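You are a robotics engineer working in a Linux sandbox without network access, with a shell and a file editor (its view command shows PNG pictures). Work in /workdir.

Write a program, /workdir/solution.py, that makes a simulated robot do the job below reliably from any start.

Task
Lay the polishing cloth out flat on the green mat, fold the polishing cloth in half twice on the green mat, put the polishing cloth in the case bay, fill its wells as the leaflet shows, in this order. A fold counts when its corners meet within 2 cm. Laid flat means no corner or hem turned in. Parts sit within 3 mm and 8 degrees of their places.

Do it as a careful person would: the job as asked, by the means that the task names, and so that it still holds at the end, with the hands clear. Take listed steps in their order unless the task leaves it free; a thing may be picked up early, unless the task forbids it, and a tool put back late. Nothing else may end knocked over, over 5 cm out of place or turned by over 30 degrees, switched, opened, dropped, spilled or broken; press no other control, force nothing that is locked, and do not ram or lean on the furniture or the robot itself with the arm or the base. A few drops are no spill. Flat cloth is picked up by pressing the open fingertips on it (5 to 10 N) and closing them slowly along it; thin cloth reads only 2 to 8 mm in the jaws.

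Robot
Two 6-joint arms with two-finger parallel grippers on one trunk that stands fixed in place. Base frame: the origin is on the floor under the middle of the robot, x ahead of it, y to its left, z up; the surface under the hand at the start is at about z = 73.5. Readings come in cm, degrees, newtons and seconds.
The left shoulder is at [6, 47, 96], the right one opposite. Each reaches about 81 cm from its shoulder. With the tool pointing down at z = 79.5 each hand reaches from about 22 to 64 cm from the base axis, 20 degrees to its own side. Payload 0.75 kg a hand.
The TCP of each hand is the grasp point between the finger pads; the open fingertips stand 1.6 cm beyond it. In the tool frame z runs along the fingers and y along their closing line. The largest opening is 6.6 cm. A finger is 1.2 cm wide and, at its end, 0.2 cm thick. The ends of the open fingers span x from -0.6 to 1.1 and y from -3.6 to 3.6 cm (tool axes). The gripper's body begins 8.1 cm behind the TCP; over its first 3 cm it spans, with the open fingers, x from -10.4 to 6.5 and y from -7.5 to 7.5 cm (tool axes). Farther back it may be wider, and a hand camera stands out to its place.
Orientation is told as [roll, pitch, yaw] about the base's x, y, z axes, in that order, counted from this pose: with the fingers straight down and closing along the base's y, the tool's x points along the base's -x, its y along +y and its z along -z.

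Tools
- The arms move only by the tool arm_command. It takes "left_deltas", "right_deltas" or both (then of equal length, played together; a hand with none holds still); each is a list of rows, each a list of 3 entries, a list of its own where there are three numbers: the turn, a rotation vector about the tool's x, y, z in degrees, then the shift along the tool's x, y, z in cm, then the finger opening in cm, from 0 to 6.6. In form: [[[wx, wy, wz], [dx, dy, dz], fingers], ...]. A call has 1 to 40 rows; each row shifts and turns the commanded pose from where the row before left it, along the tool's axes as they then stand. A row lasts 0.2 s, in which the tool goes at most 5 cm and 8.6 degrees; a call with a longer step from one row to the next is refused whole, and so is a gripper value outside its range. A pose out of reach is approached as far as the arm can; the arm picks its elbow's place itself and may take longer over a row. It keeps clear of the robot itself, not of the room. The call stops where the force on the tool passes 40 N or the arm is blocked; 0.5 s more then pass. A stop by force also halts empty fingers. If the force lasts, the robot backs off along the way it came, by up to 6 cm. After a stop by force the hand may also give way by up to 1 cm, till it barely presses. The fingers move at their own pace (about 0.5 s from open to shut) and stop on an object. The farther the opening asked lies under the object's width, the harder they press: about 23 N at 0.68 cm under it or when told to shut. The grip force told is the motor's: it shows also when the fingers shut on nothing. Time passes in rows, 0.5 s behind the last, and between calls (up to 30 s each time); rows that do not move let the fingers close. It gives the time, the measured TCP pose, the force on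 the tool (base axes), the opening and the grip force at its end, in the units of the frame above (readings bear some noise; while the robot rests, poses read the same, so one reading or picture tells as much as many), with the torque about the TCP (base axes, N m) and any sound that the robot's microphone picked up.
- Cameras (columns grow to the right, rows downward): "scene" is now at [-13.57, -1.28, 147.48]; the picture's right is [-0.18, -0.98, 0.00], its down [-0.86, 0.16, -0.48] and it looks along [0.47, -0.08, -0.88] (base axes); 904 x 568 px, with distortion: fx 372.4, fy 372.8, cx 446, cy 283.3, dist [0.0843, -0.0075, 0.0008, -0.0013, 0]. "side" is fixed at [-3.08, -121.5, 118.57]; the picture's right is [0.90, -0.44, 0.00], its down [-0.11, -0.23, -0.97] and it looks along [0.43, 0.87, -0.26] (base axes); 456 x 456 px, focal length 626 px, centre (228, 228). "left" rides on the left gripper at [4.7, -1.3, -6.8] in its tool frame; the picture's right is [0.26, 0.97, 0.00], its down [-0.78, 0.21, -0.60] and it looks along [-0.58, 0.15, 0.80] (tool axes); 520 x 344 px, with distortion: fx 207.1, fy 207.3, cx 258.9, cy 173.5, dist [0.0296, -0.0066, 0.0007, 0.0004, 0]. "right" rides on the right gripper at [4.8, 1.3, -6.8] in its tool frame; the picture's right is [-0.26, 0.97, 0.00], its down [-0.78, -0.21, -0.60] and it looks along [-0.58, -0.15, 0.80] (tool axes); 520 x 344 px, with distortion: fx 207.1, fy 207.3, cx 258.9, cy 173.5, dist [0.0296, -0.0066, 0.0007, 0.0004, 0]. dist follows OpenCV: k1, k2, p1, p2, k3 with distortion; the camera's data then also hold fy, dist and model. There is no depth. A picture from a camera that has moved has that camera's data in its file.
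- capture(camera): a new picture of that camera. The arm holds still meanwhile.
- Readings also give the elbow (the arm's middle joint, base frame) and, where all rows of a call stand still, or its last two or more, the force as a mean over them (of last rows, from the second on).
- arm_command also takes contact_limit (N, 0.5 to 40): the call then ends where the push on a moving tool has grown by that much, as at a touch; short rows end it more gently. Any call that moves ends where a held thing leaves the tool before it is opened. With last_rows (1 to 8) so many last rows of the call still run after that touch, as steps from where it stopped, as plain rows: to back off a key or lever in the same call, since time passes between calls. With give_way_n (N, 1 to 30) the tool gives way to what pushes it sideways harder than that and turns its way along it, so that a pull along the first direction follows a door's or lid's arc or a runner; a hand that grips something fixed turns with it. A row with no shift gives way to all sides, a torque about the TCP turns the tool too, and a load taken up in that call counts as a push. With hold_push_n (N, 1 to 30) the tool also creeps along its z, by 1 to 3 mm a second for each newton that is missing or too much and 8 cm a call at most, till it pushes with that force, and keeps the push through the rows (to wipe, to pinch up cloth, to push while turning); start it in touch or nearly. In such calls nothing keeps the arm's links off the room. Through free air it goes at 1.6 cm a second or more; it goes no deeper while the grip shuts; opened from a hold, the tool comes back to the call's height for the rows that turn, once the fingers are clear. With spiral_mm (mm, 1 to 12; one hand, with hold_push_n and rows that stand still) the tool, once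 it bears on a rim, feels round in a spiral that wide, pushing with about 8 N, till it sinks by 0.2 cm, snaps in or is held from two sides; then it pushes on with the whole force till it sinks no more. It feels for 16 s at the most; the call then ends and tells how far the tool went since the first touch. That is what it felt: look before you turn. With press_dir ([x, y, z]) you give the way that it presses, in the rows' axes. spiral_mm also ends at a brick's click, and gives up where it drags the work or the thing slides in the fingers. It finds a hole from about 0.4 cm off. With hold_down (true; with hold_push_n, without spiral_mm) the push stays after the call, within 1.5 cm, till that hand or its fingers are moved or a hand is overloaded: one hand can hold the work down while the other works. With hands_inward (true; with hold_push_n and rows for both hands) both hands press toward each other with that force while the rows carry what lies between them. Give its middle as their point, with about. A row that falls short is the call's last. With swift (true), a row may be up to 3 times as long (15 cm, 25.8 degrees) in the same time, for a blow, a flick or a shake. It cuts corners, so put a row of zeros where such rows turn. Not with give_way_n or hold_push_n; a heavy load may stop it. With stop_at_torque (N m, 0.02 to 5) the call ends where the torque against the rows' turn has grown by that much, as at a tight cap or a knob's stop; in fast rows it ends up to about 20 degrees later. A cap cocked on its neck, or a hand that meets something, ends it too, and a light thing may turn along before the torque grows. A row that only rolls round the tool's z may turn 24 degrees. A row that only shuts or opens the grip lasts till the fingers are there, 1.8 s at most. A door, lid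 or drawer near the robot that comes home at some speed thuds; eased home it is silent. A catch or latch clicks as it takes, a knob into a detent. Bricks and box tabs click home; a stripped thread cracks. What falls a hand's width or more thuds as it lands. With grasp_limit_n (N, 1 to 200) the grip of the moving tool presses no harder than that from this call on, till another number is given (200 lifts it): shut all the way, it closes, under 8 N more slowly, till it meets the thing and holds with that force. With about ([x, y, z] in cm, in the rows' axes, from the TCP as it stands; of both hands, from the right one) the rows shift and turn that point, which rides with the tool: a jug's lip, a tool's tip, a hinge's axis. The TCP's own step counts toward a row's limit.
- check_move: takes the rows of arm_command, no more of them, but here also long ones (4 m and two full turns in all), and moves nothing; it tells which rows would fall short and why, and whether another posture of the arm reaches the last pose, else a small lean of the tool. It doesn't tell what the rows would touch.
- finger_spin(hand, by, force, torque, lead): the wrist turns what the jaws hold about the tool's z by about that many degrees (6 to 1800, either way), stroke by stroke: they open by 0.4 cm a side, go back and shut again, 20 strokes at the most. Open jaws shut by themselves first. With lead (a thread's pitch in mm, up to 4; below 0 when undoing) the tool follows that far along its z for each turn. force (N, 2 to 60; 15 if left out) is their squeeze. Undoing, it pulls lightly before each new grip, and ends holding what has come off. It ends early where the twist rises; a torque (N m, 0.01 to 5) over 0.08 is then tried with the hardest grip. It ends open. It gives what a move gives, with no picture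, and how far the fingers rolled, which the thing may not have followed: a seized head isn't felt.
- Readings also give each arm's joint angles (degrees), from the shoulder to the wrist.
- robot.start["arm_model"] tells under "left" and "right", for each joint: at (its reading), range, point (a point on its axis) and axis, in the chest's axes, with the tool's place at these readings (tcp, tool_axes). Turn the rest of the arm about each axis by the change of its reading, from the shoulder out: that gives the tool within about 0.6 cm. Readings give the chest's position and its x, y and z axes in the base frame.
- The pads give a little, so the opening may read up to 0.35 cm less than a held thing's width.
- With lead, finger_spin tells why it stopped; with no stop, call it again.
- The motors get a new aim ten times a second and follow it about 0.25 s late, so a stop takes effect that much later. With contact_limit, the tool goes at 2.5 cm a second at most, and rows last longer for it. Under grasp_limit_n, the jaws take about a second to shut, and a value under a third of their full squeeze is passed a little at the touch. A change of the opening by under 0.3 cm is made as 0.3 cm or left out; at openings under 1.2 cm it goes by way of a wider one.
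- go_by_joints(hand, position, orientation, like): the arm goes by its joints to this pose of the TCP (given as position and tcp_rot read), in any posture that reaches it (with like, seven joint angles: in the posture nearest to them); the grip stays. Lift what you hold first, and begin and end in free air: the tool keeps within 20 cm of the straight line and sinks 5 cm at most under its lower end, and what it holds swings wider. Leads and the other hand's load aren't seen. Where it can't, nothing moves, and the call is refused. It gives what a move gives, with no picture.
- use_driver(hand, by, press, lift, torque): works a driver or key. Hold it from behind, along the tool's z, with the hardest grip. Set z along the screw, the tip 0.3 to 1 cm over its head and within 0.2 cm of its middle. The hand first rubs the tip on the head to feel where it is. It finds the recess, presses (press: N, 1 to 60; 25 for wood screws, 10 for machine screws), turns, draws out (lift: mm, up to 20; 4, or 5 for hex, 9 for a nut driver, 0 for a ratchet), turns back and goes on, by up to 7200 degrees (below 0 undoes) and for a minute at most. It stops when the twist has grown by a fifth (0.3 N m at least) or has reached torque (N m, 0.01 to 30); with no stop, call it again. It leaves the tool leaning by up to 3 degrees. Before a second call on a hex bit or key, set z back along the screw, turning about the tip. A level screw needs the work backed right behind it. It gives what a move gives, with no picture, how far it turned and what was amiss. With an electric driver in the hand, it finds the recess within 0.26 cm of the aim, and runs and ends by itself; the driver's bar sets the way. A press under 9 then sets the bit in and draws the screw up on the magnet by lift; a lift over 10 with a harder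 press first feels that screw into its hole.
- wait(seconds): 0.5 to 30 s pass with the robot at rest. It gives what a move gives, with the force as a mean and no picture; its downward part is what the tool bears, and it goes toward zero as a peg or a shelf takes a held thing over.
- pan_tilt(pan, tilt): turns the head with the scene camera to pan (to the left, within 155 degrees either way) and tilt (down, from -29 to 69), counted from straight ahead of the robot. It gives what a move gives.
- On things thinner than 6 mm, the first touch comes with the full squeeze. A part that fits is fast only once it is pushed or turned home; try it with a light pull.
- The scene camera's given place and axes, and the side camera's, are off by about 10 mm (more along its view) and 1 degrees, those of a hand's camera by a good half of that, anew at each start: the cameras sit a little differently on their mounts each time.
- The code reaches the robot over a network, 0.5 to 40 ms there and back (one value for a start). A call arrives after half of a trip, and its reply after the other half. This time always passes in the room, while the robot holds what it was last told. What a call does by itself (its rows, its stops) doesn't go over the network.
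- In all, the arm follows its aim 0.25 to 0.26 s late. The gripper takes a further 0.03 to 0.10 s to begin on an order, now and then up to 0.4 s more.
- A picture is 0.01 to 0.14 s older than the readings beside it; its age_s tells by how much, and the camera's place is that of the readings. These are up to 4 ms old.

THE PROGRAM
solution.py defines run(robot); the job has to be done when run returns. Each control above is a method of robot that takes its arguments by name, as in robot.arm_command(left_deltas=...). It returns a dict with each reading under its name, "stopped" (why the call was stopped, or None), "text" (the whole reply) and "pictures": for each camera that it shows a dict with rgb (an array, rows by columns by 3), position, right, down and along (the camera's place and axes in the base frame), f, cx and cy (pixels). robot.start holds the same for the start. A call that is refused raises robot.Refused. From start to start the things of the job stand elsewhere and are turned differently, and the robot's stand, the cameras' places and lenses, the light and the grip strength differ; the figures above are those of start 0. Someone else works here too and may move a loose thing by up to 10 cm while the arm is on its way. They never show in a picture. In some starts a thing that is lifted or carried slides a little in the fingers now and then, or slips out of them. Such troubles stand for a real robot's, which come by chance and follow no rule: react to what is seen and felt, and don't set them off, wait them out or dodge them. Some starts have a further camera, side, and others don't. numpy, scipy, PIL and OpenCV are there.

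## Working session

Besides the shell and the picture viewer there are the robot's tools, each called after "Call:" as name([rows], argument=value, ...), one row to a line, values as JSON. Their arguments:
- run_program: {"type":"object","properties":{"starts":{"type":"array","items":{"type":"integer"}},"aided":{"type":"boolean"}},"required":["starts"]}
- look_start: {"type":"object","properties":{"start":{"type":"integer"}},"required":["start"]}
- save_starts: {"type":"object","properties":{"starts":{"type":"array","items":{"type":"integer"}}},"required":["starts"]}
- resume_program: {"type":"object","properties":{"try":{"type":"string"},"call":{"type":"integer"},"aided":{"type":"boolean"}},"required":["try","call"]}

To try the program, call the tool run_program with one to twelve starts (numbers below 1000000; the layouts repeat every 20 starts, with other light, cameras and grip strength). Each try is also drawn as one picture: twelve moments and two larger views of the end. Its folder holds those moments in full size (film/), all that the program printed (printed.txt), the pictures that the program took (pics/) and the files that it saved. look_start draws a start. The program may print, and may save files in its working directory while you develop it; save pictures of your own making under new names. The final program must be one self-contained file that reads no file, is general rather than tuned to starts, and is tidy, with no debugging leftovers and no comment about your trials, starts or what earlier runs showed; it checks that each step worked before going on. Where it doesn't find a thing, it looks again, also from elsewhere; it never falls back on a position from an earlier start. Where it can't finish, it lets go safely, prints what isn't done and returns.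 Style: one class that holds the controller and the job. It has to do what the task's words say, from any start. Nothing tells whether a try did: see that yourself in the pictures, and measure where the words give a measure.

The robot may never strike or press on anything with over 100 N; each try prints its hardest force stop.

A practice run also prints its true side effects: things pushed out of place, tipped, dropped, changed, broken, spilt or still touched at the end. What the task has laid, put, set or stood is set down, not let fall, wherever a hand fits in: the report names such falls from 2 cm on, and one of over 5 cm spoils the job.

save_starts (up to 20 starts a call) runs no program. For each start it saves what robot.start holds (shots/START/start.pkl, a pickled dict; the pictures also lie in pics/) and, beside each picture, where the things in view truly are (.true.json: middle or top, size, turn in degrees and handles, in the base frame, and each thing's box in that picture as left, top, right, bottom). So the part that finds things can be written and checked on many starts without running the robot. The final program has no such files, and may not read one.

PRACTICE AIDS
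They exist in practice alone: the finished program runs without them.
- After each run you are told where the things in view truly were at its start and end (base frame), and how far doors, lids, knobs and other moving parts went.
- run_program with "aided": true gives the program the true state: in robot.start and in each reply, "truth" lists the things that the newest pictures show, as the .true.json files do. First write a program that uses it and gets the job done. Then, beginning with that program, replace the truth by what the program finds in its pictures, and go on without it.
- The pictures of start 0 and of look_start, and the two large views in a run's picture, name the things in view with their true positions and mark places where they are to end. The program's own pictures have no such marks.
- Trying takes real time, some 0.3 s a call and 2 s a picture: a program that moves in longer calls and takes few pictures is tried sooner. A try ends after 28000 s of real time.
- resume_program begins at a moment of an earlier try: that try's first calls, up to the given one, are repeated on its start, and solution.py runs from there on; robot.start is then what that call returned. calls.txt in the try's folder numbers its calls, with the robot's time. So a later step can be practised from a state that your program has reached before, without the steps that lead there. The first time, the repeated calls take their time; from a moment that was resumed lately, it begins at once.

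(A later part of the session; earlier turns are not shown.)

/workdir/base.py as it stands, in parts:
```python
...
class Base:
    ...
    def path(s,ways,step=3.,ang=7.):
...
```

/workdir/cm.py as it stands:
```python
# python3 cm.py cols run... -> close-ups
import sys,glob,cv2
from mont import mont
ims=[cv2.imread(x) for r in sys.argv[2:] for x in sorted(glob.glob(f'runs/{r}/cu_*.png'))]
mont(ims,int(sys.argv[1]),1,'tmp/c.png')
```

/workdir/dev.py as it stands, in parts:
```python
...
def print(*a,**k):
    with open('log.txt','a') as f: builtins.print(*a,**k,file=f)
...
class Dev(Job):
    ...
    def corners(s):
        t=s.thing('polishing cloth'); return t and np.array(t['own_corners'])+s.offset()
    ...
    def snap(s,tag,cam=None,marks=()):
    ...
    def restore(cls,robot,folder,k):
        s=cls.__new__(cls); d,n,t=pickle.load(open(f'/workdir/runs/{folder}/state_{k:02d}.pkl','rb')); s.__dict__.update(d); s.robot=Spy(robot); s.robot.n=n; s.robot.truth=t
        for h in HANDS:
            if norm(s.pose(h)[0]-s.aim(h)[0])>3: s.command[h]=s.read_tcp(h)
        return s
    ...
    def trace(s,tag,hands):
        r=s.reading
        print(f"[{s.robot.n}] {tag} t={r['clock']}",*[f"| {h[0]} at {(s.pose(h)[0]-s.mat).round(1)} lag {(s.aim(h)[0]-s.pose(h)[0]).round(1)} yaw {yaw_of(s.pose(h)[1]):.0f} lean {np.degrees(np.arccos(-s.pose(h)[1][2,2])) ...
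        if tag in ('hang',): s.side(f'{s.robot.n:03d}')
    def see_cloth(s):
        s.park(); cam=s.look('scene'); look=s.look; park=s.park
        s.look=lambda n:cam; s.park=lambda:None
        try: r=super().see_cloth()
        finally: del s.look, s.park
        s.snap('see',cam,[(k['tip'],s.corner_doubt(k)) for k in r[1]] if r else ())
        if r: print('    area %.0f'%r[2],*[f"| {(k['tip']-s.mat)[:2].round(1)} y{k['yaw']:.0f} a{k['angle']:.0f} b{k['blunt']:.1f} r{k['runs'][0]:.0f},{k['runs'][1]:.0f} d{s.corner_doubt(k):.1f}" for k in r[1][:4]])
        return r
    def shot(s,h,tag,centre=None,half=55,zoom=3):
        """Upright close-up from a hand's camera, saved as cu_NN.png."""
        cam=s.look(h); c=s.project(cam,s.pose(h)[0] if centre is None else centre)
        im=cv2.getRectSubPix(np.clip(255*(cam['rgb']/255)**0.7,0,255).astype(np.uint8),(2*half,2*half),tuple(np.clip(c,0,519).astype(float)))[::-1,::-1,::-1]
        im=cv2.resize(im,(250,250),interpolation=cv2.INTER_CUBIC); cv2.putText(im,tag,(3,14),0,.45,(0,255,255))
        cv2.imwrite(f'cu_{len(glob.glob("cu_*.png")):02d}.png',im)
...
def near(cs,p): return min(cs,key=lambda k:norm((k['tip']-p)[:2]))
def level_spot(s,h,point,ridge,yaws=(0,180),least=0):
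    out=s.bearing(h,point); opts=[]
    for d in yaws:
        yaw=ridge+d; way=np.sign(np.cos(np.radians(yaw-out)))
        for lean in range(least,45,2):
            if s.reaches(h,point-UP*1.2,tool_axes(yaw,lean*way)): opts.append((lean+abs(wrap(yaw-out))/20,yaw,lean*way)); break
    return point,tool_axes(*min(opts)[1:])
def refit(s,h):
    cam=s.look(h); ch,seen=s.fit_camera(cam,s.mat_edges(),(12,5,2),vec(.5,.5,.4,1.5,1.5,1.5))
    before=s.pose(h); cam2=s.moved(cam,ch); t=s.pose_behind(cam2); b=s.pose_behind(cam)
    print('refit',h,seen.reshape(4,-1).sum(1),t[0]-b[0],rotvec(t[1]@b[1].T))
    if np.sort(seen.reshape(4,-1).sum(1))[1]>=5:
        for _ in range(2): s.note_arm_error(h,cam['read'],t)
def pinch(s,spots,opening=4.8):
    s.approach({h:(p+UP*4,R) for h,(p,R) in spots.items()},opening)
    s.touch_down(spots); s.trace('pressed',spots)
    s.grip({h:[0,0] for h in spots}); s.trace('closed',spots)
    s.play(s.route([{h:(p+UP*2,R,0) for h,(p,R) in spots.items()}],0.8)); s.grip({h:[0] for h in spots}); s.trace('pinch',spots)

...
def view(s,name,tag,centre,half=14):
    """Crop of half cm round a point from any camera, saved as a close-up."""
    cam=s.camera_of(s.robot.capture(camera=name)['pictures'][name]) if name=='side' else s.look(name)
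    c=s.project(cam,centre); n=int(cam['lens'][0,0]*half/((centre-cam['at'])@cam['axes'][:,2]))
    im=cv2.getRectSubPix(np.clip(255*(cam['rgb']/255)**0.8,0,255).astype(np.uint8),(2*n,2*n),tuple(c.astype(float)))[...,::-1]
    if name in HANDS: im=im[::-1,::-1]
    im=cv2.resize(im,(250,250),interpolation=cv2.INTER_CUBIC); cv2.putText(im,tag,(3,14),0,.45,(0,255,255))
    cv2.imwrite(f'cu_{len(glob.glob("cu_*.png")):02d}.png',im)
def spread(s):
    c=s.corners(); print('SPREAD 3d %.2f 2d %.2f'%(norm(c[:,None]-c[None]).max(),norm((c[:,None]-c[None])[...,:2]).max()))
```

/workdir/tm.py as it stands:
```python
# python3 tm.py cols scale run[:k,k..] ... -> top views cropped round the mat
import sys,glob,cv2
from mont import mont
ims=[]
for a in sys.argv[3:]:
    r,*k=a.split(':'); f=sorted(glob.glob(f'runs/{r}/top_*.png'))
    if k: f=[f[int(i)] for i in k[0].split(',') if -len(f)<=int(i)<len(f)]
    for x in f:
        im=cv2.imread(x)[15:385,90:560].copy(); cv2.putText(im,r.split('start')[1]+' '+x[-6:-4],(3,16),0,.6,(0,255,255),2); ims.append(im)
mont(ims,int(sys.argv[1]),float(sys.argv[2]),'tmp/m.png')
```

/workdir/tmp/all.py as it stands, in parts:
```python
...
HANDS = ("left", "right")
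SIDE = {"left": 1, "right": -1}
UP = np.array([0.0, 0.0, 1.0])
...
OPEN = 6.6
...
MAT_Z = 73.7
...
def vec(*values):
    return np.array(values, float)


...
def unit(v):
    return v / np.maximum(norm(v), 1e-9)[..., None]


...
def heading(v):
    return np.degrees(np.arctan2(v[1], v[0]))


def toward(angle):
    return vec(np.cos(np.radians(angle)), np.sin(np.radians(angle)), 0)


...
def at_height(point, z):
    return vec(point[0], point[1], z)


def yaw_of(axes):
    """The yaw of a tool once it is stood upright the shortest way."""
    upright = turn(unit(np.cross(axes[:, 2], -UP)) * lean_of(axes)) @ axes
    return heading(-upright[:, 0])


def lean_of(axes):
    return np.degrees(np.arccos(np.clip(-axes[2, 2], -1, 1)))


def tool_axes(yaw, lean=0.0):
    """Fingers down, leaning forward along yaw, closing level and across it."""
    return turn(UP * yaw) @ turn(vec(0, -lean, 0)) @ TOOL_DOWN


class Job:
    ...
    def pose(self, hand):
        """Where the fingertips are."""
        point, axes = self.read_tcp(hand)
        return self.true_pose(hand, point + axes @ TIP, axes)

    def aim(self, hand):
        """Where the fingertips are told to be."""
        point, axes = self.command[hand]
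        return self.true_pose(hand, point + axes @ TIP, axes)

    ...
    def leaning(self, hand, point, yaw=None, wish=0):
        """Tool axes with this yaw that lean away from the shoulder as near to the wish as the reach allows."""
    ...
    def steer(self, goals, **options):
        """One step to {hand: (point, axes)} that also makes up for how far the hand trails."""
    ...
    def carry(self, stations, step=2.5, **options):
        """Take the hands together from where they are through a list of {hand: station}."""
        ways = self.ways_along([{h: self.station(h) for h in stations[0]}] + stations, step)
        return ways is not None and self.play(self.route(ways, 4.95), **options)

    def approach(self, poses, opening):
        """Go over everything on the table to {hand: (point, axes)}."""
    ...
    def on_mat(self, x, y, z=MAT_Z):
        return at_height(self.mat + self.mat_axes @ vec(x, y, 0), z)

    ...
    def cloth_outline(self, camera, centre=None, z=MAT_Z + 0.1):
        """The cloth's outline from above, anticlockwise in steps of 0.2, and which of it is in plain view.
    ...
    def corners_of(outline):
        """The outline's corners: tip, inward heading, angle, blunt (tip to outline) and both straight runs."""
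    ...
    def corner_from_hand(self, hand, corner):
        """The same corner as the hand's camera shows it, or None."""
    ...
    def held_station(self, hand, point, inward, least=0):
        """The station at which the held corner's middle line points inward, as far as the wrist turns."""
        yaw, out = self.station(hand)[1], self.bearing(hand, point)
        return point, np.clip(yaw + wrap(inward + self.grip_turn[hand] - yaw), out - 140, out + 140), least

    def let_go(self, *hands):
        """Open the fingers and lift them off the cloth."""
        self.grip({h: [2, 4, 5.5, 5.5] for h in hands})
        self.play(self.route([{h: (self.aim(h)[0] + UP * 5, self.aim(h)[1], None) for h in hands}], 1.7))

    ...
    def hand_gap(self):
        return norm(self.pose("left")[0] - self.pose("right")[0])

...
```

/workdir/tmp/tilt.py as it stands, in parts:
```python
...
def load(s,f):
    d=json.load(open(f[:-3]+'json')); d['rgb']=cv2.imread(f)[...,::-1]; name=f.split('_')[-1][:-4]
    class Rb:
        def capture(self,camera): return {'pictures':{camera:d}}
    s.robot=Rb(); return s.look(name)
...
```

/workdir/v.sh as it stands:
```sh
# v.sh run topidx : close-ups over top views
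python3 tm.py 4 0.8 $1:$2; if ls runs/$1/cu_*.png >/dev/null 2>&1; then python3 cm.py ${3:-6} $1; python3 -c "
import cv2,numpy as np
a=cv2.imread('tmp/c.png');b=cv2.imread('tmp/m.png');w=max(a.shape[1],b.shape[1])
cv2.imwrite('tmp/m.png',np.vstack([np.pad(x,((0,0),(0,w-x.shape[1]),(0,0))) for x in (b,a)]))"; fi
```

```bash
cd /workdir; r=$(ls runs | tail -1); cut -c1-230 runs/$r/log.txt; sh v.sh $r 1,2,3 4
```

```text
[156] SNAP 11 see t=209.2 [[3.1, 13.8, 0.4], [4.1, -15.4, 0.1], [4.2, -15.9, 0.8], [2.8, 13.3, 1.1]] top 74.8 open 0.51
    area 452 | [  4.8 -16.1] y137 a88 b0.2 r32,17 d0.0 | [-10.5 -16.6] y46 a91 b0.4 r16,32 d0.4 | [-11.7  13.2] y-44 a88 b0.5 r32,18 d0.5 | [ 4.2 14.1] y-136 a80 b0.7 r17,10 d1.3
[165] pressed t=219.9 | r at [-9.6 -1.2  0.6] lag [-1.4  0.2 -1.5] yaw 2 lean 22 F [-9.6, -16.3, 12.7] op 5.1 gf 0.1
[166] closed t=221.8 | r at [-9.8 -0.5  0.7] lag [-1.2 -0.5 -1.6] yaw 2 lean 23 F [2.0, 7.0, 9.2] op 0.7 gf 17.7
[168] pinch t=224.1 | r at [-9.3 -2.2  0.9] lag [-0.5  0.6  1.2] yaw 2 lean 22 F [-1.3, -0.9, -4.2] op 0.26 gf 7.3
  [172] TEXT right hand out of reach, approached as far as the arm can: row 4 (row 4: joint 2 at its end (1 is at the shoulder); short by 0.4 cm and 0.0 degrees)
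  [175] TEXT right hand out of reach, approached as far as the arm can: row 1 (row 1: joint 2 at its end (1 is at the shoulder); short by 1.1 cm and 0.0 degrees)
  [178] TEXT right hand out of reach, approached as far as the arm can: row 1 (row 1: joint 2 at its end (1 is at the shoulder); short by 0.9 cm and 0.0 degrees)
[181] SNAP 12 hung t=228.5 [[-3.5, 11.2, 0.9], [-1.3, -15.1, 0.1], [-1.9, -15.8, 0.6], [-3.3, 10.4, 1.0]] top 85.7 open 0.32
  [182] TEXT right hand out of reach, approached as far as the arm can: row 1 (row 1: joint 2 at its end (1 is at the shoulder); short by 1.3 cm and 0.0 degrees)
  [184] TEXT right hand out of reach, approached as far as the arm can: row 1 (row 1: joint 2 at its end (1 is at the shoulder); short by 2.7 cm and 0.0 degrees)
[185] SNAP 13 laid t=231.7 [[-3.5, 11.1, 0.9], [-1.3, -15.1, 0.1], [-1.9, -15.7, 0.6], [-3.4, 10.3, 1.0]] top 85.9 open 0.32
  [187] TEXT right hand out of reach, approached as far as the arm can: row 2 (row 2: the arm is stretched; short by 1.7 cm and 0.0 degrees)
[189] SNAP 14 see t=238.8 [[-1.3, 11.6, 1.0], [1.0, -14.6, 0.1], [0.4, -15.4, 0.7], [-1.2, 10.8, 1.2]] top 79.2 open 0.34
    area 300 | [  0.9 -15.5] y110 a92 b0.2 r10,16 d0.2 | [-12.5   1.9] y-1 a90 b0.4 r6,16 d0.3 | [-12.5  -9.1] y21 a94 b0.3 r16,7 d0.3 | [-0.3 12.2] y-113 a74 b0.7 r8,11 d1.6
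SPREAD 3d 27.06 2d 27.05
```

View /workdir/tmp/m.png

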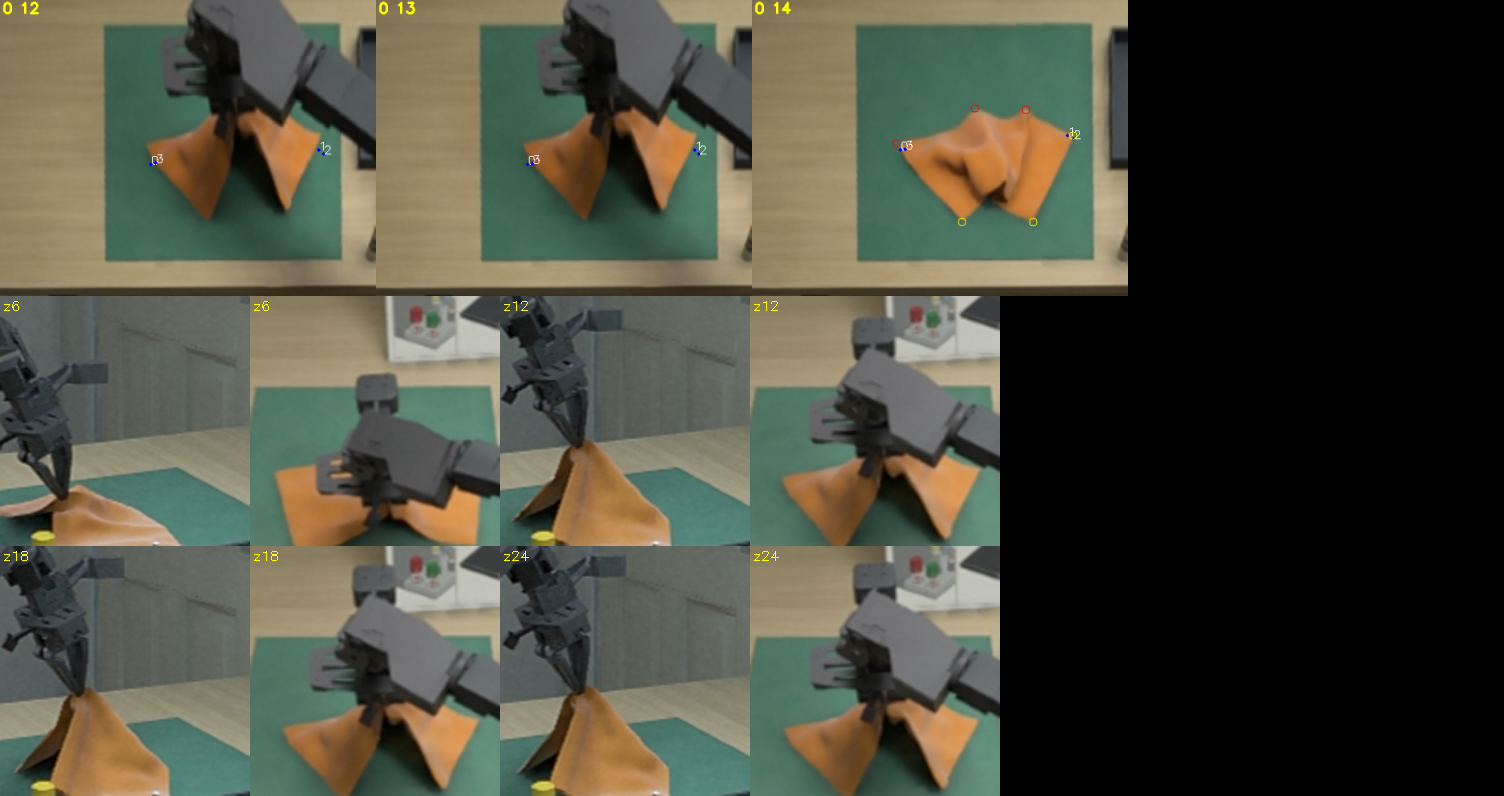

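```bash
cd /workdir; cat > solution.py <<'E'
import sys; sys.path.insert(0,'/workdir')
from dev import *
from dev import print
def run(robot):
    s=Dev.restore(robot,'023_start0',10); h='right'
    o,cs,A=s.see_cloth(); T=lambda x,y:near(cs,s.on_mat(x,y))['tip']
    a,b=T(-11,15),T(-11,-15); inward=np.cross(unit(a-b),UP)
    p=at_height((a+b)/2+inward*1.3,MAT_Z+0.1)
    pinch(s,{h:level_spot(s,h,p,heading(inward))},5.2)
    yaw=heading(inward)
    for dx,z in ((1,6),(3,12),(5,18),(5,24)):
        print(s.carry([{h:(p+inward*dx+UP*z,yaw,22)}],1.5)); c=at_height(p+inward*5,MAT_Z+12); s.trace('z',[h])
        view(s,'side',f'z{z}',c,16); view(s,'scene',f'z{z}',c,16)
    s.snap('hung')
    q=p+inward*5
    s.carry([{h:(q+vec(0,7,23),yaw,22)}],1.5); s.robot.wait(seconds=1)
    print(s.carry([{h:(q+vec(0,y,z),yaw,22)} for y,z in ((7,22),(-7,10),(-13,4),(-16,1))],3))
    s.snap('laid'); s.let_go(h); s.see_cloth(); spread(s)
E
```

```text
(no output)
```

Call:
resume_program(try="023_start0", call=154, aided=true)

```text
start 0: the program ran to its end; ended at 248 s after 35 calls; force stops 0; side effects: none; picture: runs/031_start0/film.png
truly, at the start (base frame, cm): polishing cloth middle [51.6, 38.3, 74.9], its own corners [[55.9, 45.3, 72.0], [48.5, 39.7, 73.6], [42.5, 30.1, 73.6], [62.6, 35.6, 73.6]], 27% lying open; green mat top [51.0, 6.0, 73.7], turned -90.0 degrees; case bay top [56.5, -25.0, 73.9], turned -90.0 degrees; lens spray middle [32.7, -27.9, 77.9], turned 76.0 degrees; dust blower middle [41.3, -27.2, 77.9], turned -83.0 degrees; swab tube middle [33.1, -17.2, 77.3], turned -169.0 degrees; dusting brush middle [42.0, -33.4, 77.1], turned -109.0 degrees; grease pot middle [41.3, -20.6, 75.3], turned 159.0 degrees; colour filter middle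 [36.6, -38.0, 75.1], turned -121.0 degrees; colour filter middle [49.2, -49.6, 75.1], turned 172.0 degrees; optics care case middle [56.5, -30.0, 74.7], turned -90.0 degrees; narrow copper plate middle [37.0, -49.5, 74.9], turned -90.0 degrees; wide copper plate middle [37.0, -54.5, 74.9], turned -90.0 degrees; plate rest middle [37.0, -58.5, 74.1], turned 0.0 degrees; wide copper plate middle [37.0, -61.3, 74.9], turned -90.0 degrees; lower cell frame middle [47.0, -60.0, 74.1], turned -90.0 degrees
truly, at the end (base frame, cm): polishing cloth middle [47.3, -3.8, 75.2], its own corners [[46.6, 7.9, 74.5], [38.5, 2.9, 73.8], [49.0, -3.5, 73.8], [51.4, 3.9, 74.1]], 24% lying open; green mat top [51.0, 6.0, 73.7], turned -90.0 degrees; case bay top [56.5, -25.4, 73.9], turned -89.0 degrees; lens spray middle [32.7, -27.9, 77.9], turned 76.0 degrees; dust blower middle [41.3, -27.2, 77.9], turned -83.0 degrees; swab tube middle [33.1, -17.2, 77.3], turned -169.0 degrees; dusting brush middle [42.0, -33.4, 77.1], turned -109.0 degrees; grease pot middle [41.3, -20.6, 75.3], turned 159.0 degrees; colour filter middle [36.6, -38.0, 75.1], turned -121.0 degrees; colour filter middle [49.2, -49.6, 75.1], turned 172.0 degrees; narrow copper plate middle [37.0, -49.5, 74.9], turned -90.0 degrees; wide copper plate middle [37.0, -54.5, 74.9], turned -90.0 degrees; plate rest middle [37.0, -58.5, 74.1], turned 0.0 degrees; wide copper plate middle [37.0, -61.3, 74.9], turned -90.0 degrees; narrow copper plate middle [37.0, -66.7, 74.9], turned -90.0 degrees; lower cell frame middle [47.0, -60.0, 74.1], turned -90.0 degrees
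```

```bash
cd /workdir; r=$(ls runs | tail -1); cut -c1-230 runs/$r/log.txt | tail -n +5; sh v.sh $r 1,2,3 4
```

```text
[168] pinch t=228.6 | r at [-9.1 -2.3  0.8] lag [-0.6  0.7  1.3] yaw 2 lean 22 F [-1.8, -1.8, -3.8] op 0.19 gf 23.5
True
[169] z t=230.1 | r at [-8.4 -2.2  4.4] lag [-0.3  0.7  1.7] yaw 2 lean 20 F [-1.9, 0.1, -6.0] op 0.19 gf 22.9
True
[172] z t=231.9 | r at [-6.4 -2.  10.4] lag [-0.4  0.6  1.7] yaw 2 lean 20 F [-0.7, -0.4, -5.1] op 0.19 gf 22.7
True
[175] z t=233.6 | r at [-4.4 -1.6 16.5] lag [-0.3  0.3  1.6] yaw 2 lean 24 F [6.6, 9.4, -2.6] op 0.19 gf 22.7
True
[178] z t=235.2 | r at [-4.  -1.7 22.6] lag [-0.8  0.3  1.5] yaw 2 lean 30 F [10.6, 13.3, 0.0] op 0.19 gf 22.9
[181] SNAP 12 hung t=235.2 [[-5.0, 3.4, 3.5], [-7.5, -5.2, 2.8], [0.5, -8.2, 6.7], [1.5, 0.8, 6.6]] top 97.3 open 0.15
True
[185] SNAP 13 laid t=241.7 [[-3.9, 1.6, 1.5], [-12.3, -3.1, 0.4], [-2.0, -9.5, 0.1], [0.3, -2.0, 0.3]] top 78.2 open 0.24
[189] SNAP 14 see t=248.0 [[-4.4, 1.9, 0.8], [-12.5, -3.1, 0.1], [-2.0, -9.5, 0.1], [0.4, -2.1, 0.4]] top 78.4 open 0.24
    area 225 | [ -5.4 -17.7] y54 a118 b0.4 r9,9 d1.6 | [ 1.1 -2.5] y-120 a112 b0.1 r4,4 d1.9 | [-3.9  1.7] y-98 a65 b1.0 r4,5 d3.4 | [-12.3  -3.6] y-35 a54 b1.6 r18,7 d4.6
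SPREAD 3d 12.94 2d 12.94
```

View /workdir/tmp/m.png

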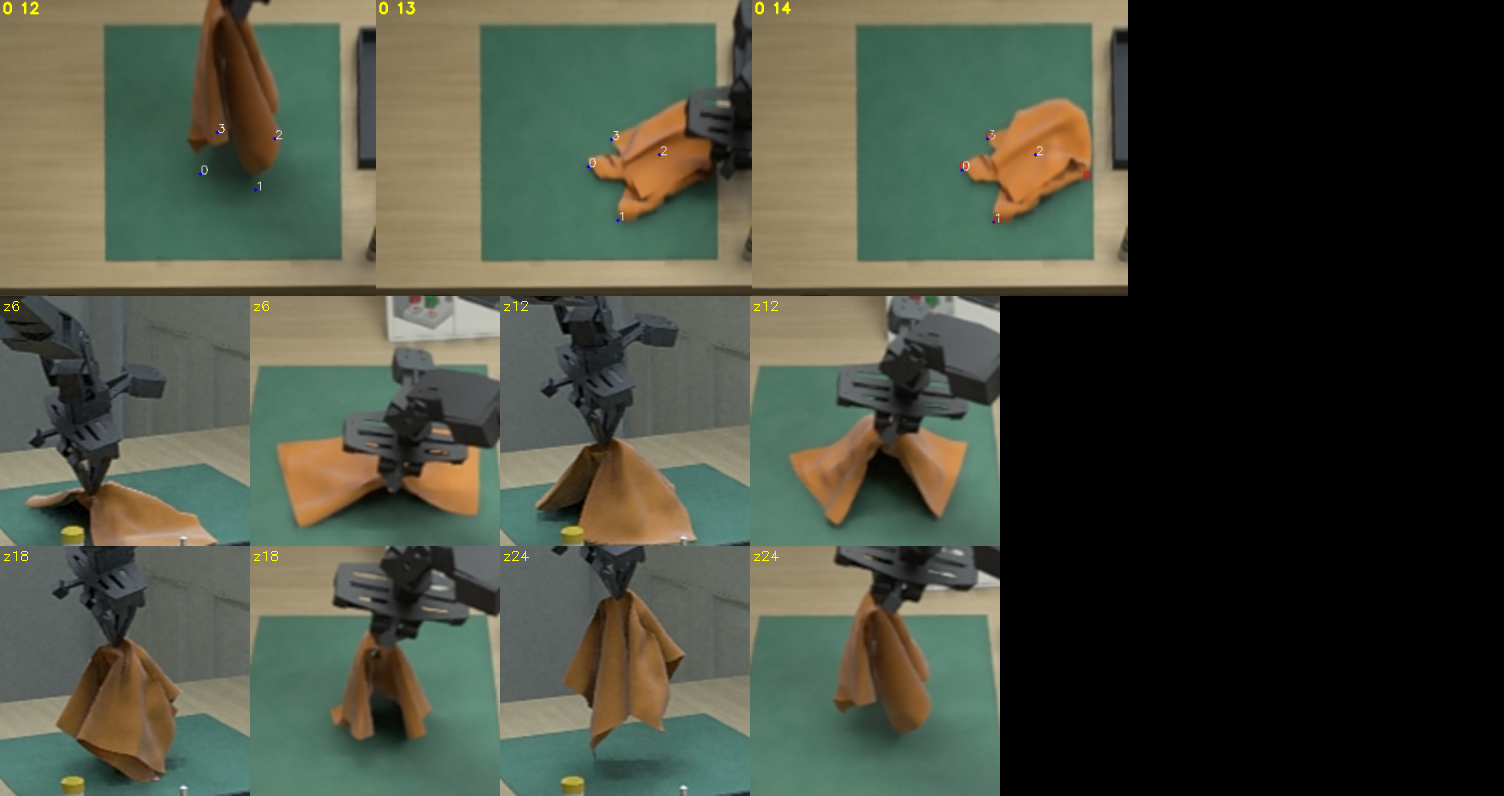

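```bash
cd /workdir; cat > tmp/parts.py <<'E'
import json,glob,numpy as np,pickle
L={}
for i in range(20):
    T={}
    for f in glob.glob(f'shots/{i}/pics/*.true.json'):
        d=json.load(open(f)); d=d if isinstance(d,list) else d.get('things',d)
        for t in d: T[(t['name'],tuple(t.get('centre',t.get('top'))))]=t
    mat=[np.array(t['top']) for t in T.values() if t['name']=='green mat'][0]
    P=[(t['name'],np.array(t['centre'])-mat,t['size']) for t in T.values() if t['name'] in('lens spray','dust blower','swab tube','dusting brush','grease pot','colour filter')]
    L[i]=(mat,P); P.sort(key=lambda p:-p[1][1])
    print(i,mat[:2],*[f"{p[0].split()[-1][:3]}({p[1][0]:.0f},{p[1][1]:.0f})" for p in P])
pickle.dump(L,open('tmp/layouts.pkl','wb'))
E
python3 tmp/parts.py; python3 - <<'E'
import cv2
im=cv2.imread('/workdir/start0/pics/000_scene.png'); a=cv2.resize(im[0:190,250:440],None,fx=3,fy=3,interpolation=cv2.INTER_CUBIC)
import glob
s=cv2.imread('/workdir/shots/0/pics/000_side.png'); 
import numpy as np
f=lambda x:(255*(x/255)**0.6).astype(np.uint8)
cv2.imwrite('/workdir/tmp/m.png',np.hstack([f(a),f(cv2.resize(s[60:345,60:345],(570,570),interpolation=cv2.INTER_CUBIC))]))
E
```

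```text
0 [51.  6.] tub(-18,-23) pot(-10,-27) blo(-10,-33) spr(-18,-34) bru(-9,-39) fil(-14,-44) fil(-2,-56)
1 [51. 16.] fil(-10,-24) tub(-17,-26) blo(-10,-31) bru(-19,-34) pot(-13,-38) fil(-16,-44) spr(-9,-46)
2 [46. 11.] pot(-19,-23) fil(-11,-30) blo(-11,-36) bru(-13,-42) spr(-19,-43) fil(-11,-48) tub(-6,-56)
3 [46.  6.] blo(-10,-24) fil(-18,-26) spr(-12,-34) fil(-19,-38) tub(-9,-40) bru(-14,-49) pot(-5,-55)
4 [51.  1.] pot(-17,-21) bru(-12,-27) fil(-18,-32) blo(-12,-33) fil(-18,-40) tub(-10,-41) spr(-19,-46)
5 [56. 16.] spr(-12,-27) blo(-17,-29) pot(-18,-36) tub(-13,-38) fil(-10,-44) fil(-19,-45) bru(-8,-55)
6 [46.  6.] bru(-13,-23) tub(-19,-24) fil(-17,-29) pot(-10,-36) spr(-19,-43) blo(-10,-45) fil(-3,-55)
7 [51. -4.] tub(-20,-22) pot(-14,-24) blo(-9,-31) fil(-16,-36) fil(-11,-37) spr(-18,-42) bru(-18,-47)
8 [46.  1.] pot(-11,-24) bru(-16,-25) fil(-12,-30) spr(-10,-37) fil(-17,-42) blo(-10,-46) tub(-8,-55)
9 [46.  6.] blo(-10,-21) bru(-17,-22) fil(-14,-27) pot(-12,-34) spr(-17,-43) fil(-16,-48) tub(-9,-50)
10 [46. 11.] spr(-8,-21) fil(-17,-26) blo(-11,-27) pot(-16,-33) bru(-18,-40) fil(-12,-43) tub(-10,-48)
11 [51. 11.] bru(-9,-25) spr(-12,-32) fil(-16,-39) blo(-10,-42) fil(-19,-48) tub(-8,-53) pot(-1,-55)
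12 [51. 11.] bru(-9,-24) fil(-16,-27) blo(-9,-31) pot(-18,-36) fil(-16,-44) spr(-10,-46) tub(-0,-55)
13 [51. 11.] fil(-9,-22) pot(-19,-23) blo(-8,-28) spr(-14,-34) bru(-16,-47) fil(-11,-49) tub(3,-55)
14 [46. 16.] tub(-11,-22) blo(-16,-29) spr(-9,-32) pot(-16,-37) bru(-11,-40) fil(-17,-44) fil(-9,-48)
15 [51. 11.] blo(-16,-21) pot(-11,-29) fil(-19,-32) bru(-15,-40) spr(-10,-42) tub(-14,-48) fil(-6,-56)
16 [51.  6.] fil(-10,-22) spr(-10,-30) bru(-18,-33) blo(-10,-39) pot(-19,-40) tub(-9,-46) fil(8,-55)
17 [46.  6.] spr(-19,-22) pot(-12,-24) fil(-9,-30) tub(-15,-35) blo(-14,-42) bru(-7,-45) fil(-18,-48)
18 [51.  1.] fil(-14,-23) bru(-18,-28) blo(-11,-31) tub(-20,-34) spr(-8,-38) pot(-18,-39) fil(-16,-47)
19 [51.  1.] fil(-14,-23) spr(-18,-30) bru(-9,-31) fil(-20,-36) blo(-12,-38) pot(-12,-46) tub(-21,-52)
```

View /workdir/tmp/m.png

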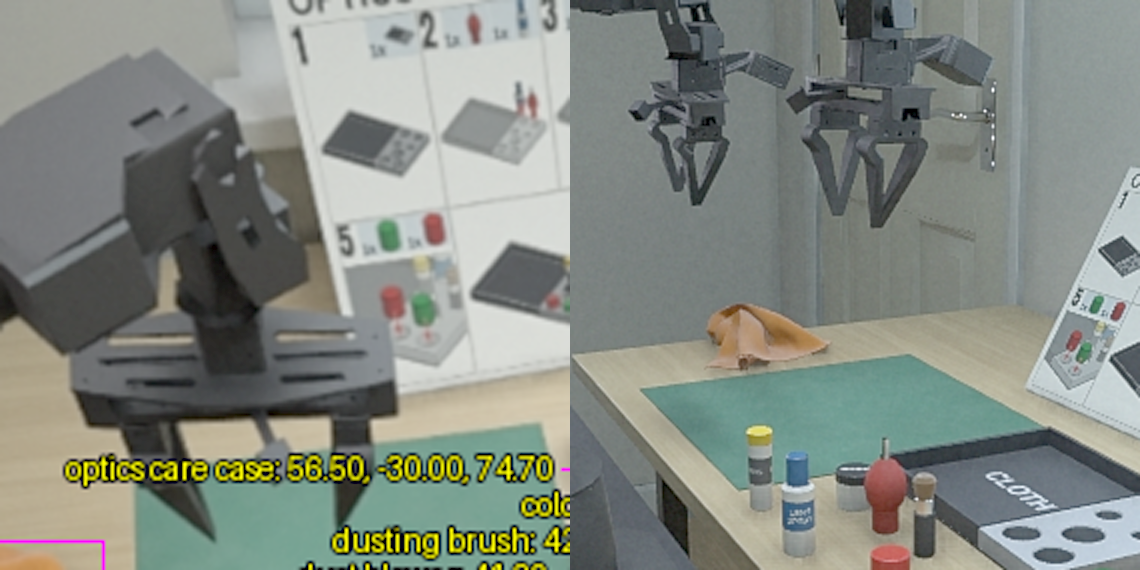

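```bash
cd /workdir; cat >> dev.py <<'E'
def pair(s,centre,psi,span,z,inward,least=0):
    """Stations on a line with heading psi from the right hand to the left; inward: {hand: heading}."""
    return {h:s.held_station(h,at_height(centre+toward(psi)*SIDE[h]*span/2,MAT_Z+z),inward[h],least) for h in HANDS}
def taut(s,H,span,more=6,lag=1.9):
    for span in np.arange(span,span+more,0.7):
        s.carry([H(span)],1)
        if span-s.hand_gap()>lag: break
    return s.hand_gap()-0.3
E
cat > solution.py <<'E'
import sys; sys.path.insert(0,'/workdir')
from dev import *
from dev import print
def run(robot):
    s=Dev.restore(robot,'015_start0',5)
    o,cs,A=s.see_cloth(); c=s.corners()
    m={'left':(c[0]+c[3])/2,'right':(c[1]+c[2])/2}; ac=unit(at_height(m['left']-m['right'],0))
    pts={h:at_height(m[h]-ac*SIDE[h]*1.0,MAT_Z+0.1) for h in HANDS}
    S=lambda:{h:level_spot(s,h,pts[h],heading(ac)) for h in HANDS}
    s.approach({h:(p+UP*16,s.leaning(h,p+UP*16,yaw_of(R),lean_of(R))) for h,(p,R) in S().items()},OPEN)
    for h in HANDS: refit(s,h)
    pinch(s,S()); s.grip_turn={h:0 for h in HANDS}
    c=(pts['left']+pts['right'])/2; g=s.hand_gap()
    H=lambda c,psi,z,span,l=20:pair(s,c,psi,span,z,{'left':psi+180,'right':psi},l)
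    s.carry([H(c,heading(ac),8,g),H(c,heading(ac),17,g)],1.5)
    psi=60; n=toward(psi+90); Q=s.on_mat(-3,1)+n*7.5
    s.carry([H(Q-n*13,psi,17,g)],2)
    span=taut(s,lambda sp:H(Q-n*13,psi,16.5,sp),g); print('gap',g,'span',span); s.snap('hung')
    s.carry([H(Q-n*19,psi,15.5,span),H(Q-n*10,psi,8,span),H(Q-n*4,psi,3,span,10),H(Q,psi,1,span,0)],3.5)
    s.trace('laid',HANDS); s.snap('laid')
    s.let_go(*HANDS)
    s.see_cloth(); c=s.corners(); print('off',c[0]-c[3],c[1]-c[2])
E
```

```text
(no output)
```

Call:
resume_program(try="015_start0", call=117, aided=true)

```text
start 0: the program ran to its end; ended at 213 s after 28 calls; force stops 0; side effects: none; picture: runs/032_start0/film.png
truly, at the start (base frame, cm): polishing cloth middle [51.6, 38.3, 74.9], its own corners [[55.9, 45.3, 72.0], [48.5, 39.7, 73.6], [42.5, 30.1, 73.6], [62.6, 35.6, 73.6]], 27% lying open; green mat top [51.0, 6.0, 73.7], turned -90.0 degrees; case bay top [56.5, -25.0, 73.9], turned -90.0 degrees; lens spray middle [32.7, -27.9, 77.9], turned 76.0 degrees; dust blower middle [41.3, -27.2, 77.9], turned -83.0 degrees; swab tube middle [33.1, -17.2, 77.3], turned -169.0 degrees; dusting brush middle [42.0, -33.4, 77.1], turned -109.0 degrees; grease pot middle [41.3, -20.6, 75.3], turned 159.0 degrees; colour filter middle [36.6, -38.0, 75.1], turned -121.0 degrees; colour filter middle [49.2, -49.6, 75.1], turned 172.0 degrees; optics care case middle [56.5, -30.0, 74.7], turned -90.0 degrees; narrow copper plate middle [37.0, -49.5, 74.9], turned -90.0 degrees; wide copper plate middle [37.0, -54.5, 74.9], turned -90.0 degrees; plate rest middle [37.0, -58.5, 74.1], turned 0.0 degrees; wide copper plate middle [37.0, -61.3, 74.9], turned -90.0 degrees; lower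 cell frame middle [47.0, -60.0, 74.1], turned -90.0 degrees
truly, at the end (base frame, cm): polishing cloth middle [47.4, 5.7, 74.0], its own corners [[60.2, 15.8, 73.9], [46.5, -10.4, 73.9], [45.3, -10.1, 74.4], [59.9, 15.6, 74.7]], 49% lying open; green mat top [51.0, 6.0, 73.7], turned -90.0 degrees; case bay top [56.5, -25.0, 73.9], turned -90.0 degrees; lens spray middle [32.7, -27.9, 77.9], turned 76.0 degrees; dust blower middle [41.3, -27.2, 77.9], turned -83.0 degrees; swab tube middle [33.1, -17.2, 77.3], turned -169.0 degrees; dusting brush middle [42.0, -33.4, 77.1], turned -109.0 degrees; grease pot middle [41.3, -20.6, 75.3], turned 159.0 degrees; colour filter middle [36.6, -38.0, 75.1], turned -121.0 degrees; colour filter middle [49.2, -49.6, 75.1], turned 172.0 degrees; narrow copper plate middle [37.0, -49.5, 74.9], turned -90.0 degrees; wide copper plate middle [37.0, -54.5, 74.9], turned -90.0 degrees; plate rest middle [37.0, -58.5, 74.1], turned 0.0 degrees; wide copper plate middle [37.0, -61.3, 74.9], turned -90.0 degrees; narrow copper plate middle [37.0, -66.7, 74.9], turned -90.0 degrees; lower cell frame middle [47.0, -60.0, 74.1], turned -90.0 degrees
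```

```bash
cd /workdir; r=$(ls runs | tail -1); cut -c1-250 runs/$r/log.txt | tail -n +3; sh v.sh $r 1,2,3 4
```

```text
refit left [19 17  9 29] [ 0.06 -0.03 -0.05] [ 0.    0.16 -1.06]
refit right [21 30  7 12] [-0.06  0.58 -0.08] [-0.29 -0.21  0.08]
[131] pressed t=183.0 | l at [-2.6 12.7  0.1] lag [ 0.   0.3 -0.9] yaw -87 lean 0 F [-14.0, 8.7, 10.6] op 4.75 gf 0.0 | r at [ -1.1 -14.1   0.2] lag [-0.3 -0.  -0.8] yaw -87 lean 0 F [-14.3, -11.9, 10.1] op 4.82 gf 0.8
[132] closed t=188.8 | l at [-2.5 12.5  0.1] lag [-0.2  0.5 -0.9] yaw -87 lean 0 F [-6.2, 4.3, 8.4] op 0.34 gf 7.1 | r at [ -1.  -13.9   0.2] lag [-0.4 -0.3 -0.8] yaw -87 lean 1 F [-7.7, -6.0, 8.1] op 0.45 gf 4.9
[134] pinch t=190.8 | l at [-2.9 12.8  1.2] lag [0.2 0.1 0.9] yaw -87 lean 1 F [5.0, -3.8, -6.0] op 0.26 gf 4.9 | r at [ -1.5 -14.4   0.7] lag [0.3 0.2 1.4] yaw -87 lean 1 F [7.6, 6.9, -5.5] op 0.24 gf 23.2
gap 27.19716832232694 span 25.553923826324343
[139] SNAP 7 hung t=200.8 [[9.2, 8.8, 2.9], [-2.4, -17.0, 4.5], [-2.3, -17.4, 5.7], [9.6, 8.6, 3.3]] top 91.0 open 0.16
[140] laid t=203.6 | l at [-2.9 15.1  1.4] lag [-0.2  0.7 -0.4] yaw -120 lean 1 F [3.7, -3.7, 0.3] op 0.26 gf 5.8 | r at [-14.3  -7.    1.5] lag [-1.6  0.7 -0.5] yaw 60 lean 1 F [-5.5, -13.5, 6.6] op 0.27 gf 23.0
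[141] SNAP 8 laid t=203.6 [[9.2, 9.7, 0.1], [-4.6, -16.0, 2.2], [-6.5, -14.4, 2.0], [9.0, 9.5, 1.0]] top 77.3 open 0.45
[145] SNAP 9 see t=212.9 [[9.2, 9.8, 0.2], [-4.5, -16.4, 0.2], [-5.7, -16.1, 0.7], [8.9, 9.6, 1.0]] top 76.7 open 0.49
    area 426 | [ -4.3 -16.6] y105 a95 b0.3 r30,9 d0.3 | [10.   9.7] y-163 a85 b0.4 r16,32 d0.4 | [-4.  16.6] y-71 a88 b0.5 r29,17 d0.6 | [-15.   -7.6] y10 a116 b0.3 r12,27 d1.1
off [ 0.3  0.2 -0.8] [ 1.2 -0.3 -0.5]
```

View /workdir/tmp/m.png

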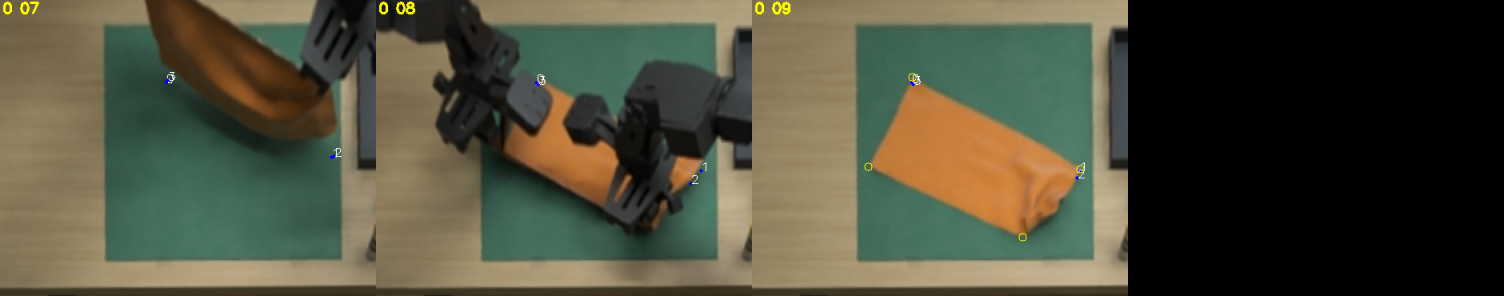

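```bash
cd /workdir; sed -i "s/pinch(s,S()); s.grip_turn={h:0 for h in HANDS}/S=lambda:{h:level_spot(s,h,pts[h],heading(-ac*SIDE[h]),(0,)) for h in HANDS}; pinch(s,S()); s.grip_turn={h:0 for h in HANDS}/" solution.py
```

```text
(no output)
```

Call:
resume_program(try="015_start0", call=117, aided=true)

```text
start 0: the program ran to its end; ended at 207 s after 32 calls; force stops 0; side effects: none; picture: runs/033_start0/film.png
truly, at the start (base frame, cm): polishing cloth middle [51.6, 38.3, 74.9], its own corners [[55.9, 45.3, 72.0], [48.5, 39.7, 73.6], [42.5, 30.1, 73.6], [62.6, 35.6, 73.6]], 27% lying open; green mat top [51.0, 6.0, 73.7], turned -90.0 degrees; case bay top [56.5, -25.0, 73.9], turned -90.0 degrees; lens spray middle [32.7, -27.9, 77.9], turned 76.0 degrees; dust blower middle [41.3, -27.2, 77.9], turned -83.0 degrees; swab tube middle [33.1, -17.2, 77.3], turned -169.0 degrees; dusting brush middle [42.0, -33.4, 77.1], turned -109.0 degrees; grease pot middle [41.3, -20.6, 75.3], turned 159.0 degrees; colour filter middle [36.6, -38.0, 75.1], turned -121.0 degrees; colour filter middle [49.2, -49.6, 75.1], turned 172.0 degrees; optics care case middle [56.5, -30.0, 74.7], turned -90.0 degrees; narrow copper plate middle [37.0, -49.5, 74.9], turned -90.0 degrees; wide copper plate middle [37.0, -54.5, 74.9], turned -90.0 degrees; plate rest middle [37.0, -58.5, 74.1], turned 0.0 degrees; wide copper plate middle [37.0, -61.3, 74.9], turned -90.0 degrees; lower cell frame middle [47.0, -60.0, 74.1], turned -90.0 degrees
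truly, at the end (base frame, cm): polishing cloth middle [47.3, 6.5, 73.9], its own corners [[60.7, 16.3, 73.9], [46.2, -9.4, 73.9], [46.0, -9.9, 74.6], [60.3, 16.0, 74.7]], 52% lying open; green mat top [51.0, 6.0, 73.7], turned -90.0 degrees; case bay top [56.5, -25.0, 73.9], turned -90.0 degrees; lens spray middle [32.7, -27.9, 77.9], turned 76.0 degrees; dust blower middle [41.3, -27.2, 77.9], turned -83.0 degrees; swab tube middle [33.1, -17.2, 77.3], turned -169.0 degrees; dusting brush middle [42.0, -33.4, 77.1], turned -109.0 degrees; grease pot middle [41.3, -20.6, 75.3], turned 159.0 degrees; colour filter middle [36.6, -38.0, 75.1], turned -121.0 degrees; colour filter middle [49.2, -49.6, 75.1], turned 172.0 degrees; narrow copper plate middle [37.0, -49.5, 74.9], turned -90.0 degrees; wide copper plate middle [37.0, -54.5, 74.9], turned -90.0 degrees; plate rest middle [37.0, -58.5, 74.1], turned 0.0 degrees; wide copper plate middle [37.0, -61.3, 74.9], turned -90.0 degrees; narrow copper plate middle [37.0, -66.7, 74.9], turned -90.0 degrees; lower cell frame middle [47.0, -60.0, 74.1], turned -90.0 degrees
```

```bash
cd /workdir; r=$(ls runs | tail -1); cut -c1-250 runs/$r/log.txt | tail -n +7; sh v.sh $r 1,2,3 4
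```

```text
[134] pinch t=185.8 | l at [-2.9 12.7  1.3] lag [0.2 0.2 0.8] yaw -87 lean 1 F [8.6, -6.7, -5.9] op 0.27 gf 4.2 | r at [ -1.6 -14.4   0.6] lag [0.4 0.2 1.5] yaw 93 lean 3 F [3.5, 4.0, -5.7] op 0.29 gf 3.3
gap 27.155047766186406 span 28.03765817200241
[143] SNAP 7 hung t=195.0 [[9.0, 10.1, 2.9], [-6.4, -14.2, 2.2], [-5.4, -15.7, 2.2], [9.5, 9.5, 3.5]] top 91.2 open 0.07
[144] laid t=198.1 | l at [-2.3 16.1  1.4] lag [-0.2  0.8 -0.4] yaw -120 lean 1 F [2.3, -2.2, 1.4] op 0.27 gf 3.7 | r at [-16.1  -7.6   1. ] lag [-0.4  0.3 -0. ] yaw 61 lean 1 F [-5.5, -9.0, 3.4] op 0.29 gf 3.3
[145] SNAP 8 laid t=198.1 [[9.7, 10.3, 0.2], [-4.8, -15.4, 0.2], [-5.0, -15.9, 0.9], [9.3, 10.0, 1.0]] top 76.4 open 0.49
[149] SNAP 9 see t=206.6 [[9.7, 10.3, 0.2], [-4.8, -15.4, 0.2], [-5.0, -15.9, 0.9], [9.3, 10.0, 1.0]] top 74.7 open 0.52
    area 453 | [ -4.5 -16. ] y106 a94 b0.2 r32,16 d0.2 | [10.4 10.2] y-165 a87 b0.4 r16,32 d0.3 | [-3.1 17.6] y-76 a89 b0.5 r32,17 d0.5 | [-17.8  -8.8] y14 a86 b0.5 r16,32 d0.6
off [ 0.4  0.3 -0.8] [ 0.2  0.5 -0.7]
```

View /workdir/tmp/m.png

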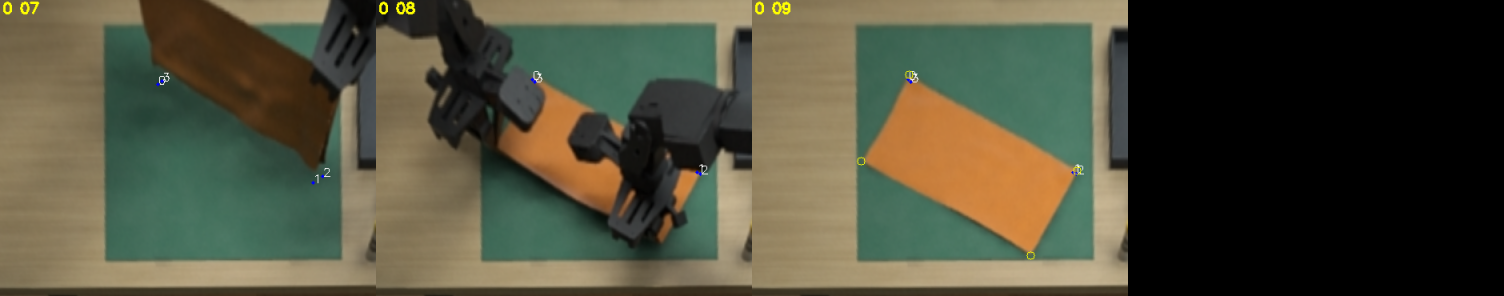

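```bash
cd /workdir; cat >> dev.py <<'E'
def take(s,corners,inset,turns,leans,opening):
    def spot(h):
        k=corners[h]; p=k['tip']+toward(k['yaw'])*inset[h]
        return at_height(p,MAT_Z+0.49*np.sin(np.radians(abs(leans[h])))),tool_axes(k['yaw']+turns[h],leans[h])
    for h in corners: s.approach({h:(spot(h)[0]+UP*5,spot(h)[1])},OPEN)
    for h in corners:
        k=s.corner_from_hand(h,corners[h]); print(h,'hand view',k and (k['tip']-corners[h]['tip'],k['yaw']-corners[h]['yaw'])); corners[h]=k or corners[h]; s.grip_turn[h]=turns[h]
    pinch(s,{h:spot(h) for h in corners},opening)
E
cat > solution.py <<'E'
import sys; sys.path.insert(0,'/workdir')
from dev import *
from dev import print
def run(robot):
    s=Dev.restore(robot,'033_start0',9)
    o,cs,A=s.see_cloth(); K={'left':near(cs,s.on_mat(-18,-9)),'right':near(cs,s.on_mat(-4.5,-16))}
    inset={'left':1.8,'right':1.8}
    take(s,K,inset,{'left':0,'right':0},{'left':32,'right':0},5.2)
    for h in HANDS: s.shot(h,h)
    s.snap('taken')
    p={h:s.pose(h)[0] for h in HANDS}; c=(p['left']+p['right'])/2; psi=heading(p['left']-p['right']); g=s.hand_gap()
    H=lambda c,psi,z,span,l=32:pair(s,c,psi,span,z,{'left':psi-135,'right':psi-45},l)
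    a=toward(psi-90); P=s.on_mat(-15,-2); u=toward(0)
    print(s.carry([H(c+a*3,psi,10,g),H(c+a*6,psi-20,22,g),H(P+u*2,90,31,g)],2))
    span=taut(s,lambda sp:H(P+u*2,90,31,sp),g,4,1.6); print('gap',g,'span',span); s.snap('hung'); view(s,'side','hung',at_height(P,MAT_Z+17),20); view(s,'scene','hung',at_height(P,MAT_Z+17),20)
    s.carry([H(P-u*4,90,30,span)],1); s.robot.wait(seconds=1)
    print(s.carry([H(P+u*x,90,z,span) for x,z in ((10,21),(20,12.5))],3))
    s.carry([H(P+u*16,90,12,span)],2)
    cam=s.snap('half'); view(s,'side','half',at_height(P+u*10,MAT_Z+6),16); cs=s.corners_of(s.cloth_outline(cam))
    G={h:near(cs,P+toward(90)*SIDE[h]*7.5) for h in HANDS}; print({h:(k['tip']-s.mat,k['yaw']) for h,k in G.items()})
    q={h:G[h]['tip']+toward(G[h]['yaw'])*inset[h] for h in HANDS}; c=(q['left']+q['right'])/2; psi=heading(q['left']-q['right']); u=toward(psi-90)
    print(s.carry([H(c+u*x,psi,z,span) for x,z in ((12,10),(5,5),(1,2))],2))
    goal={h:(at_height(c+toward(psi)*SIDE[h]*span/2,MAT_Z+1.2),s.aim(h)[1]) for h in HANDS}
    for _ in range(3): s.steer(goal)
    s.trace('placed',HANDS); print({h:goal[h][0]-s.mat for h in HANDS}); s.snap('placed')
    for h in HANDS: s.shot(h,h)
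    s.let_go(*HANDS)
    for h in HANDS: s.shot(h,h,goal[h][0])
    s.see_cloth(); spread(s)
E
```

```text
(no output)
```

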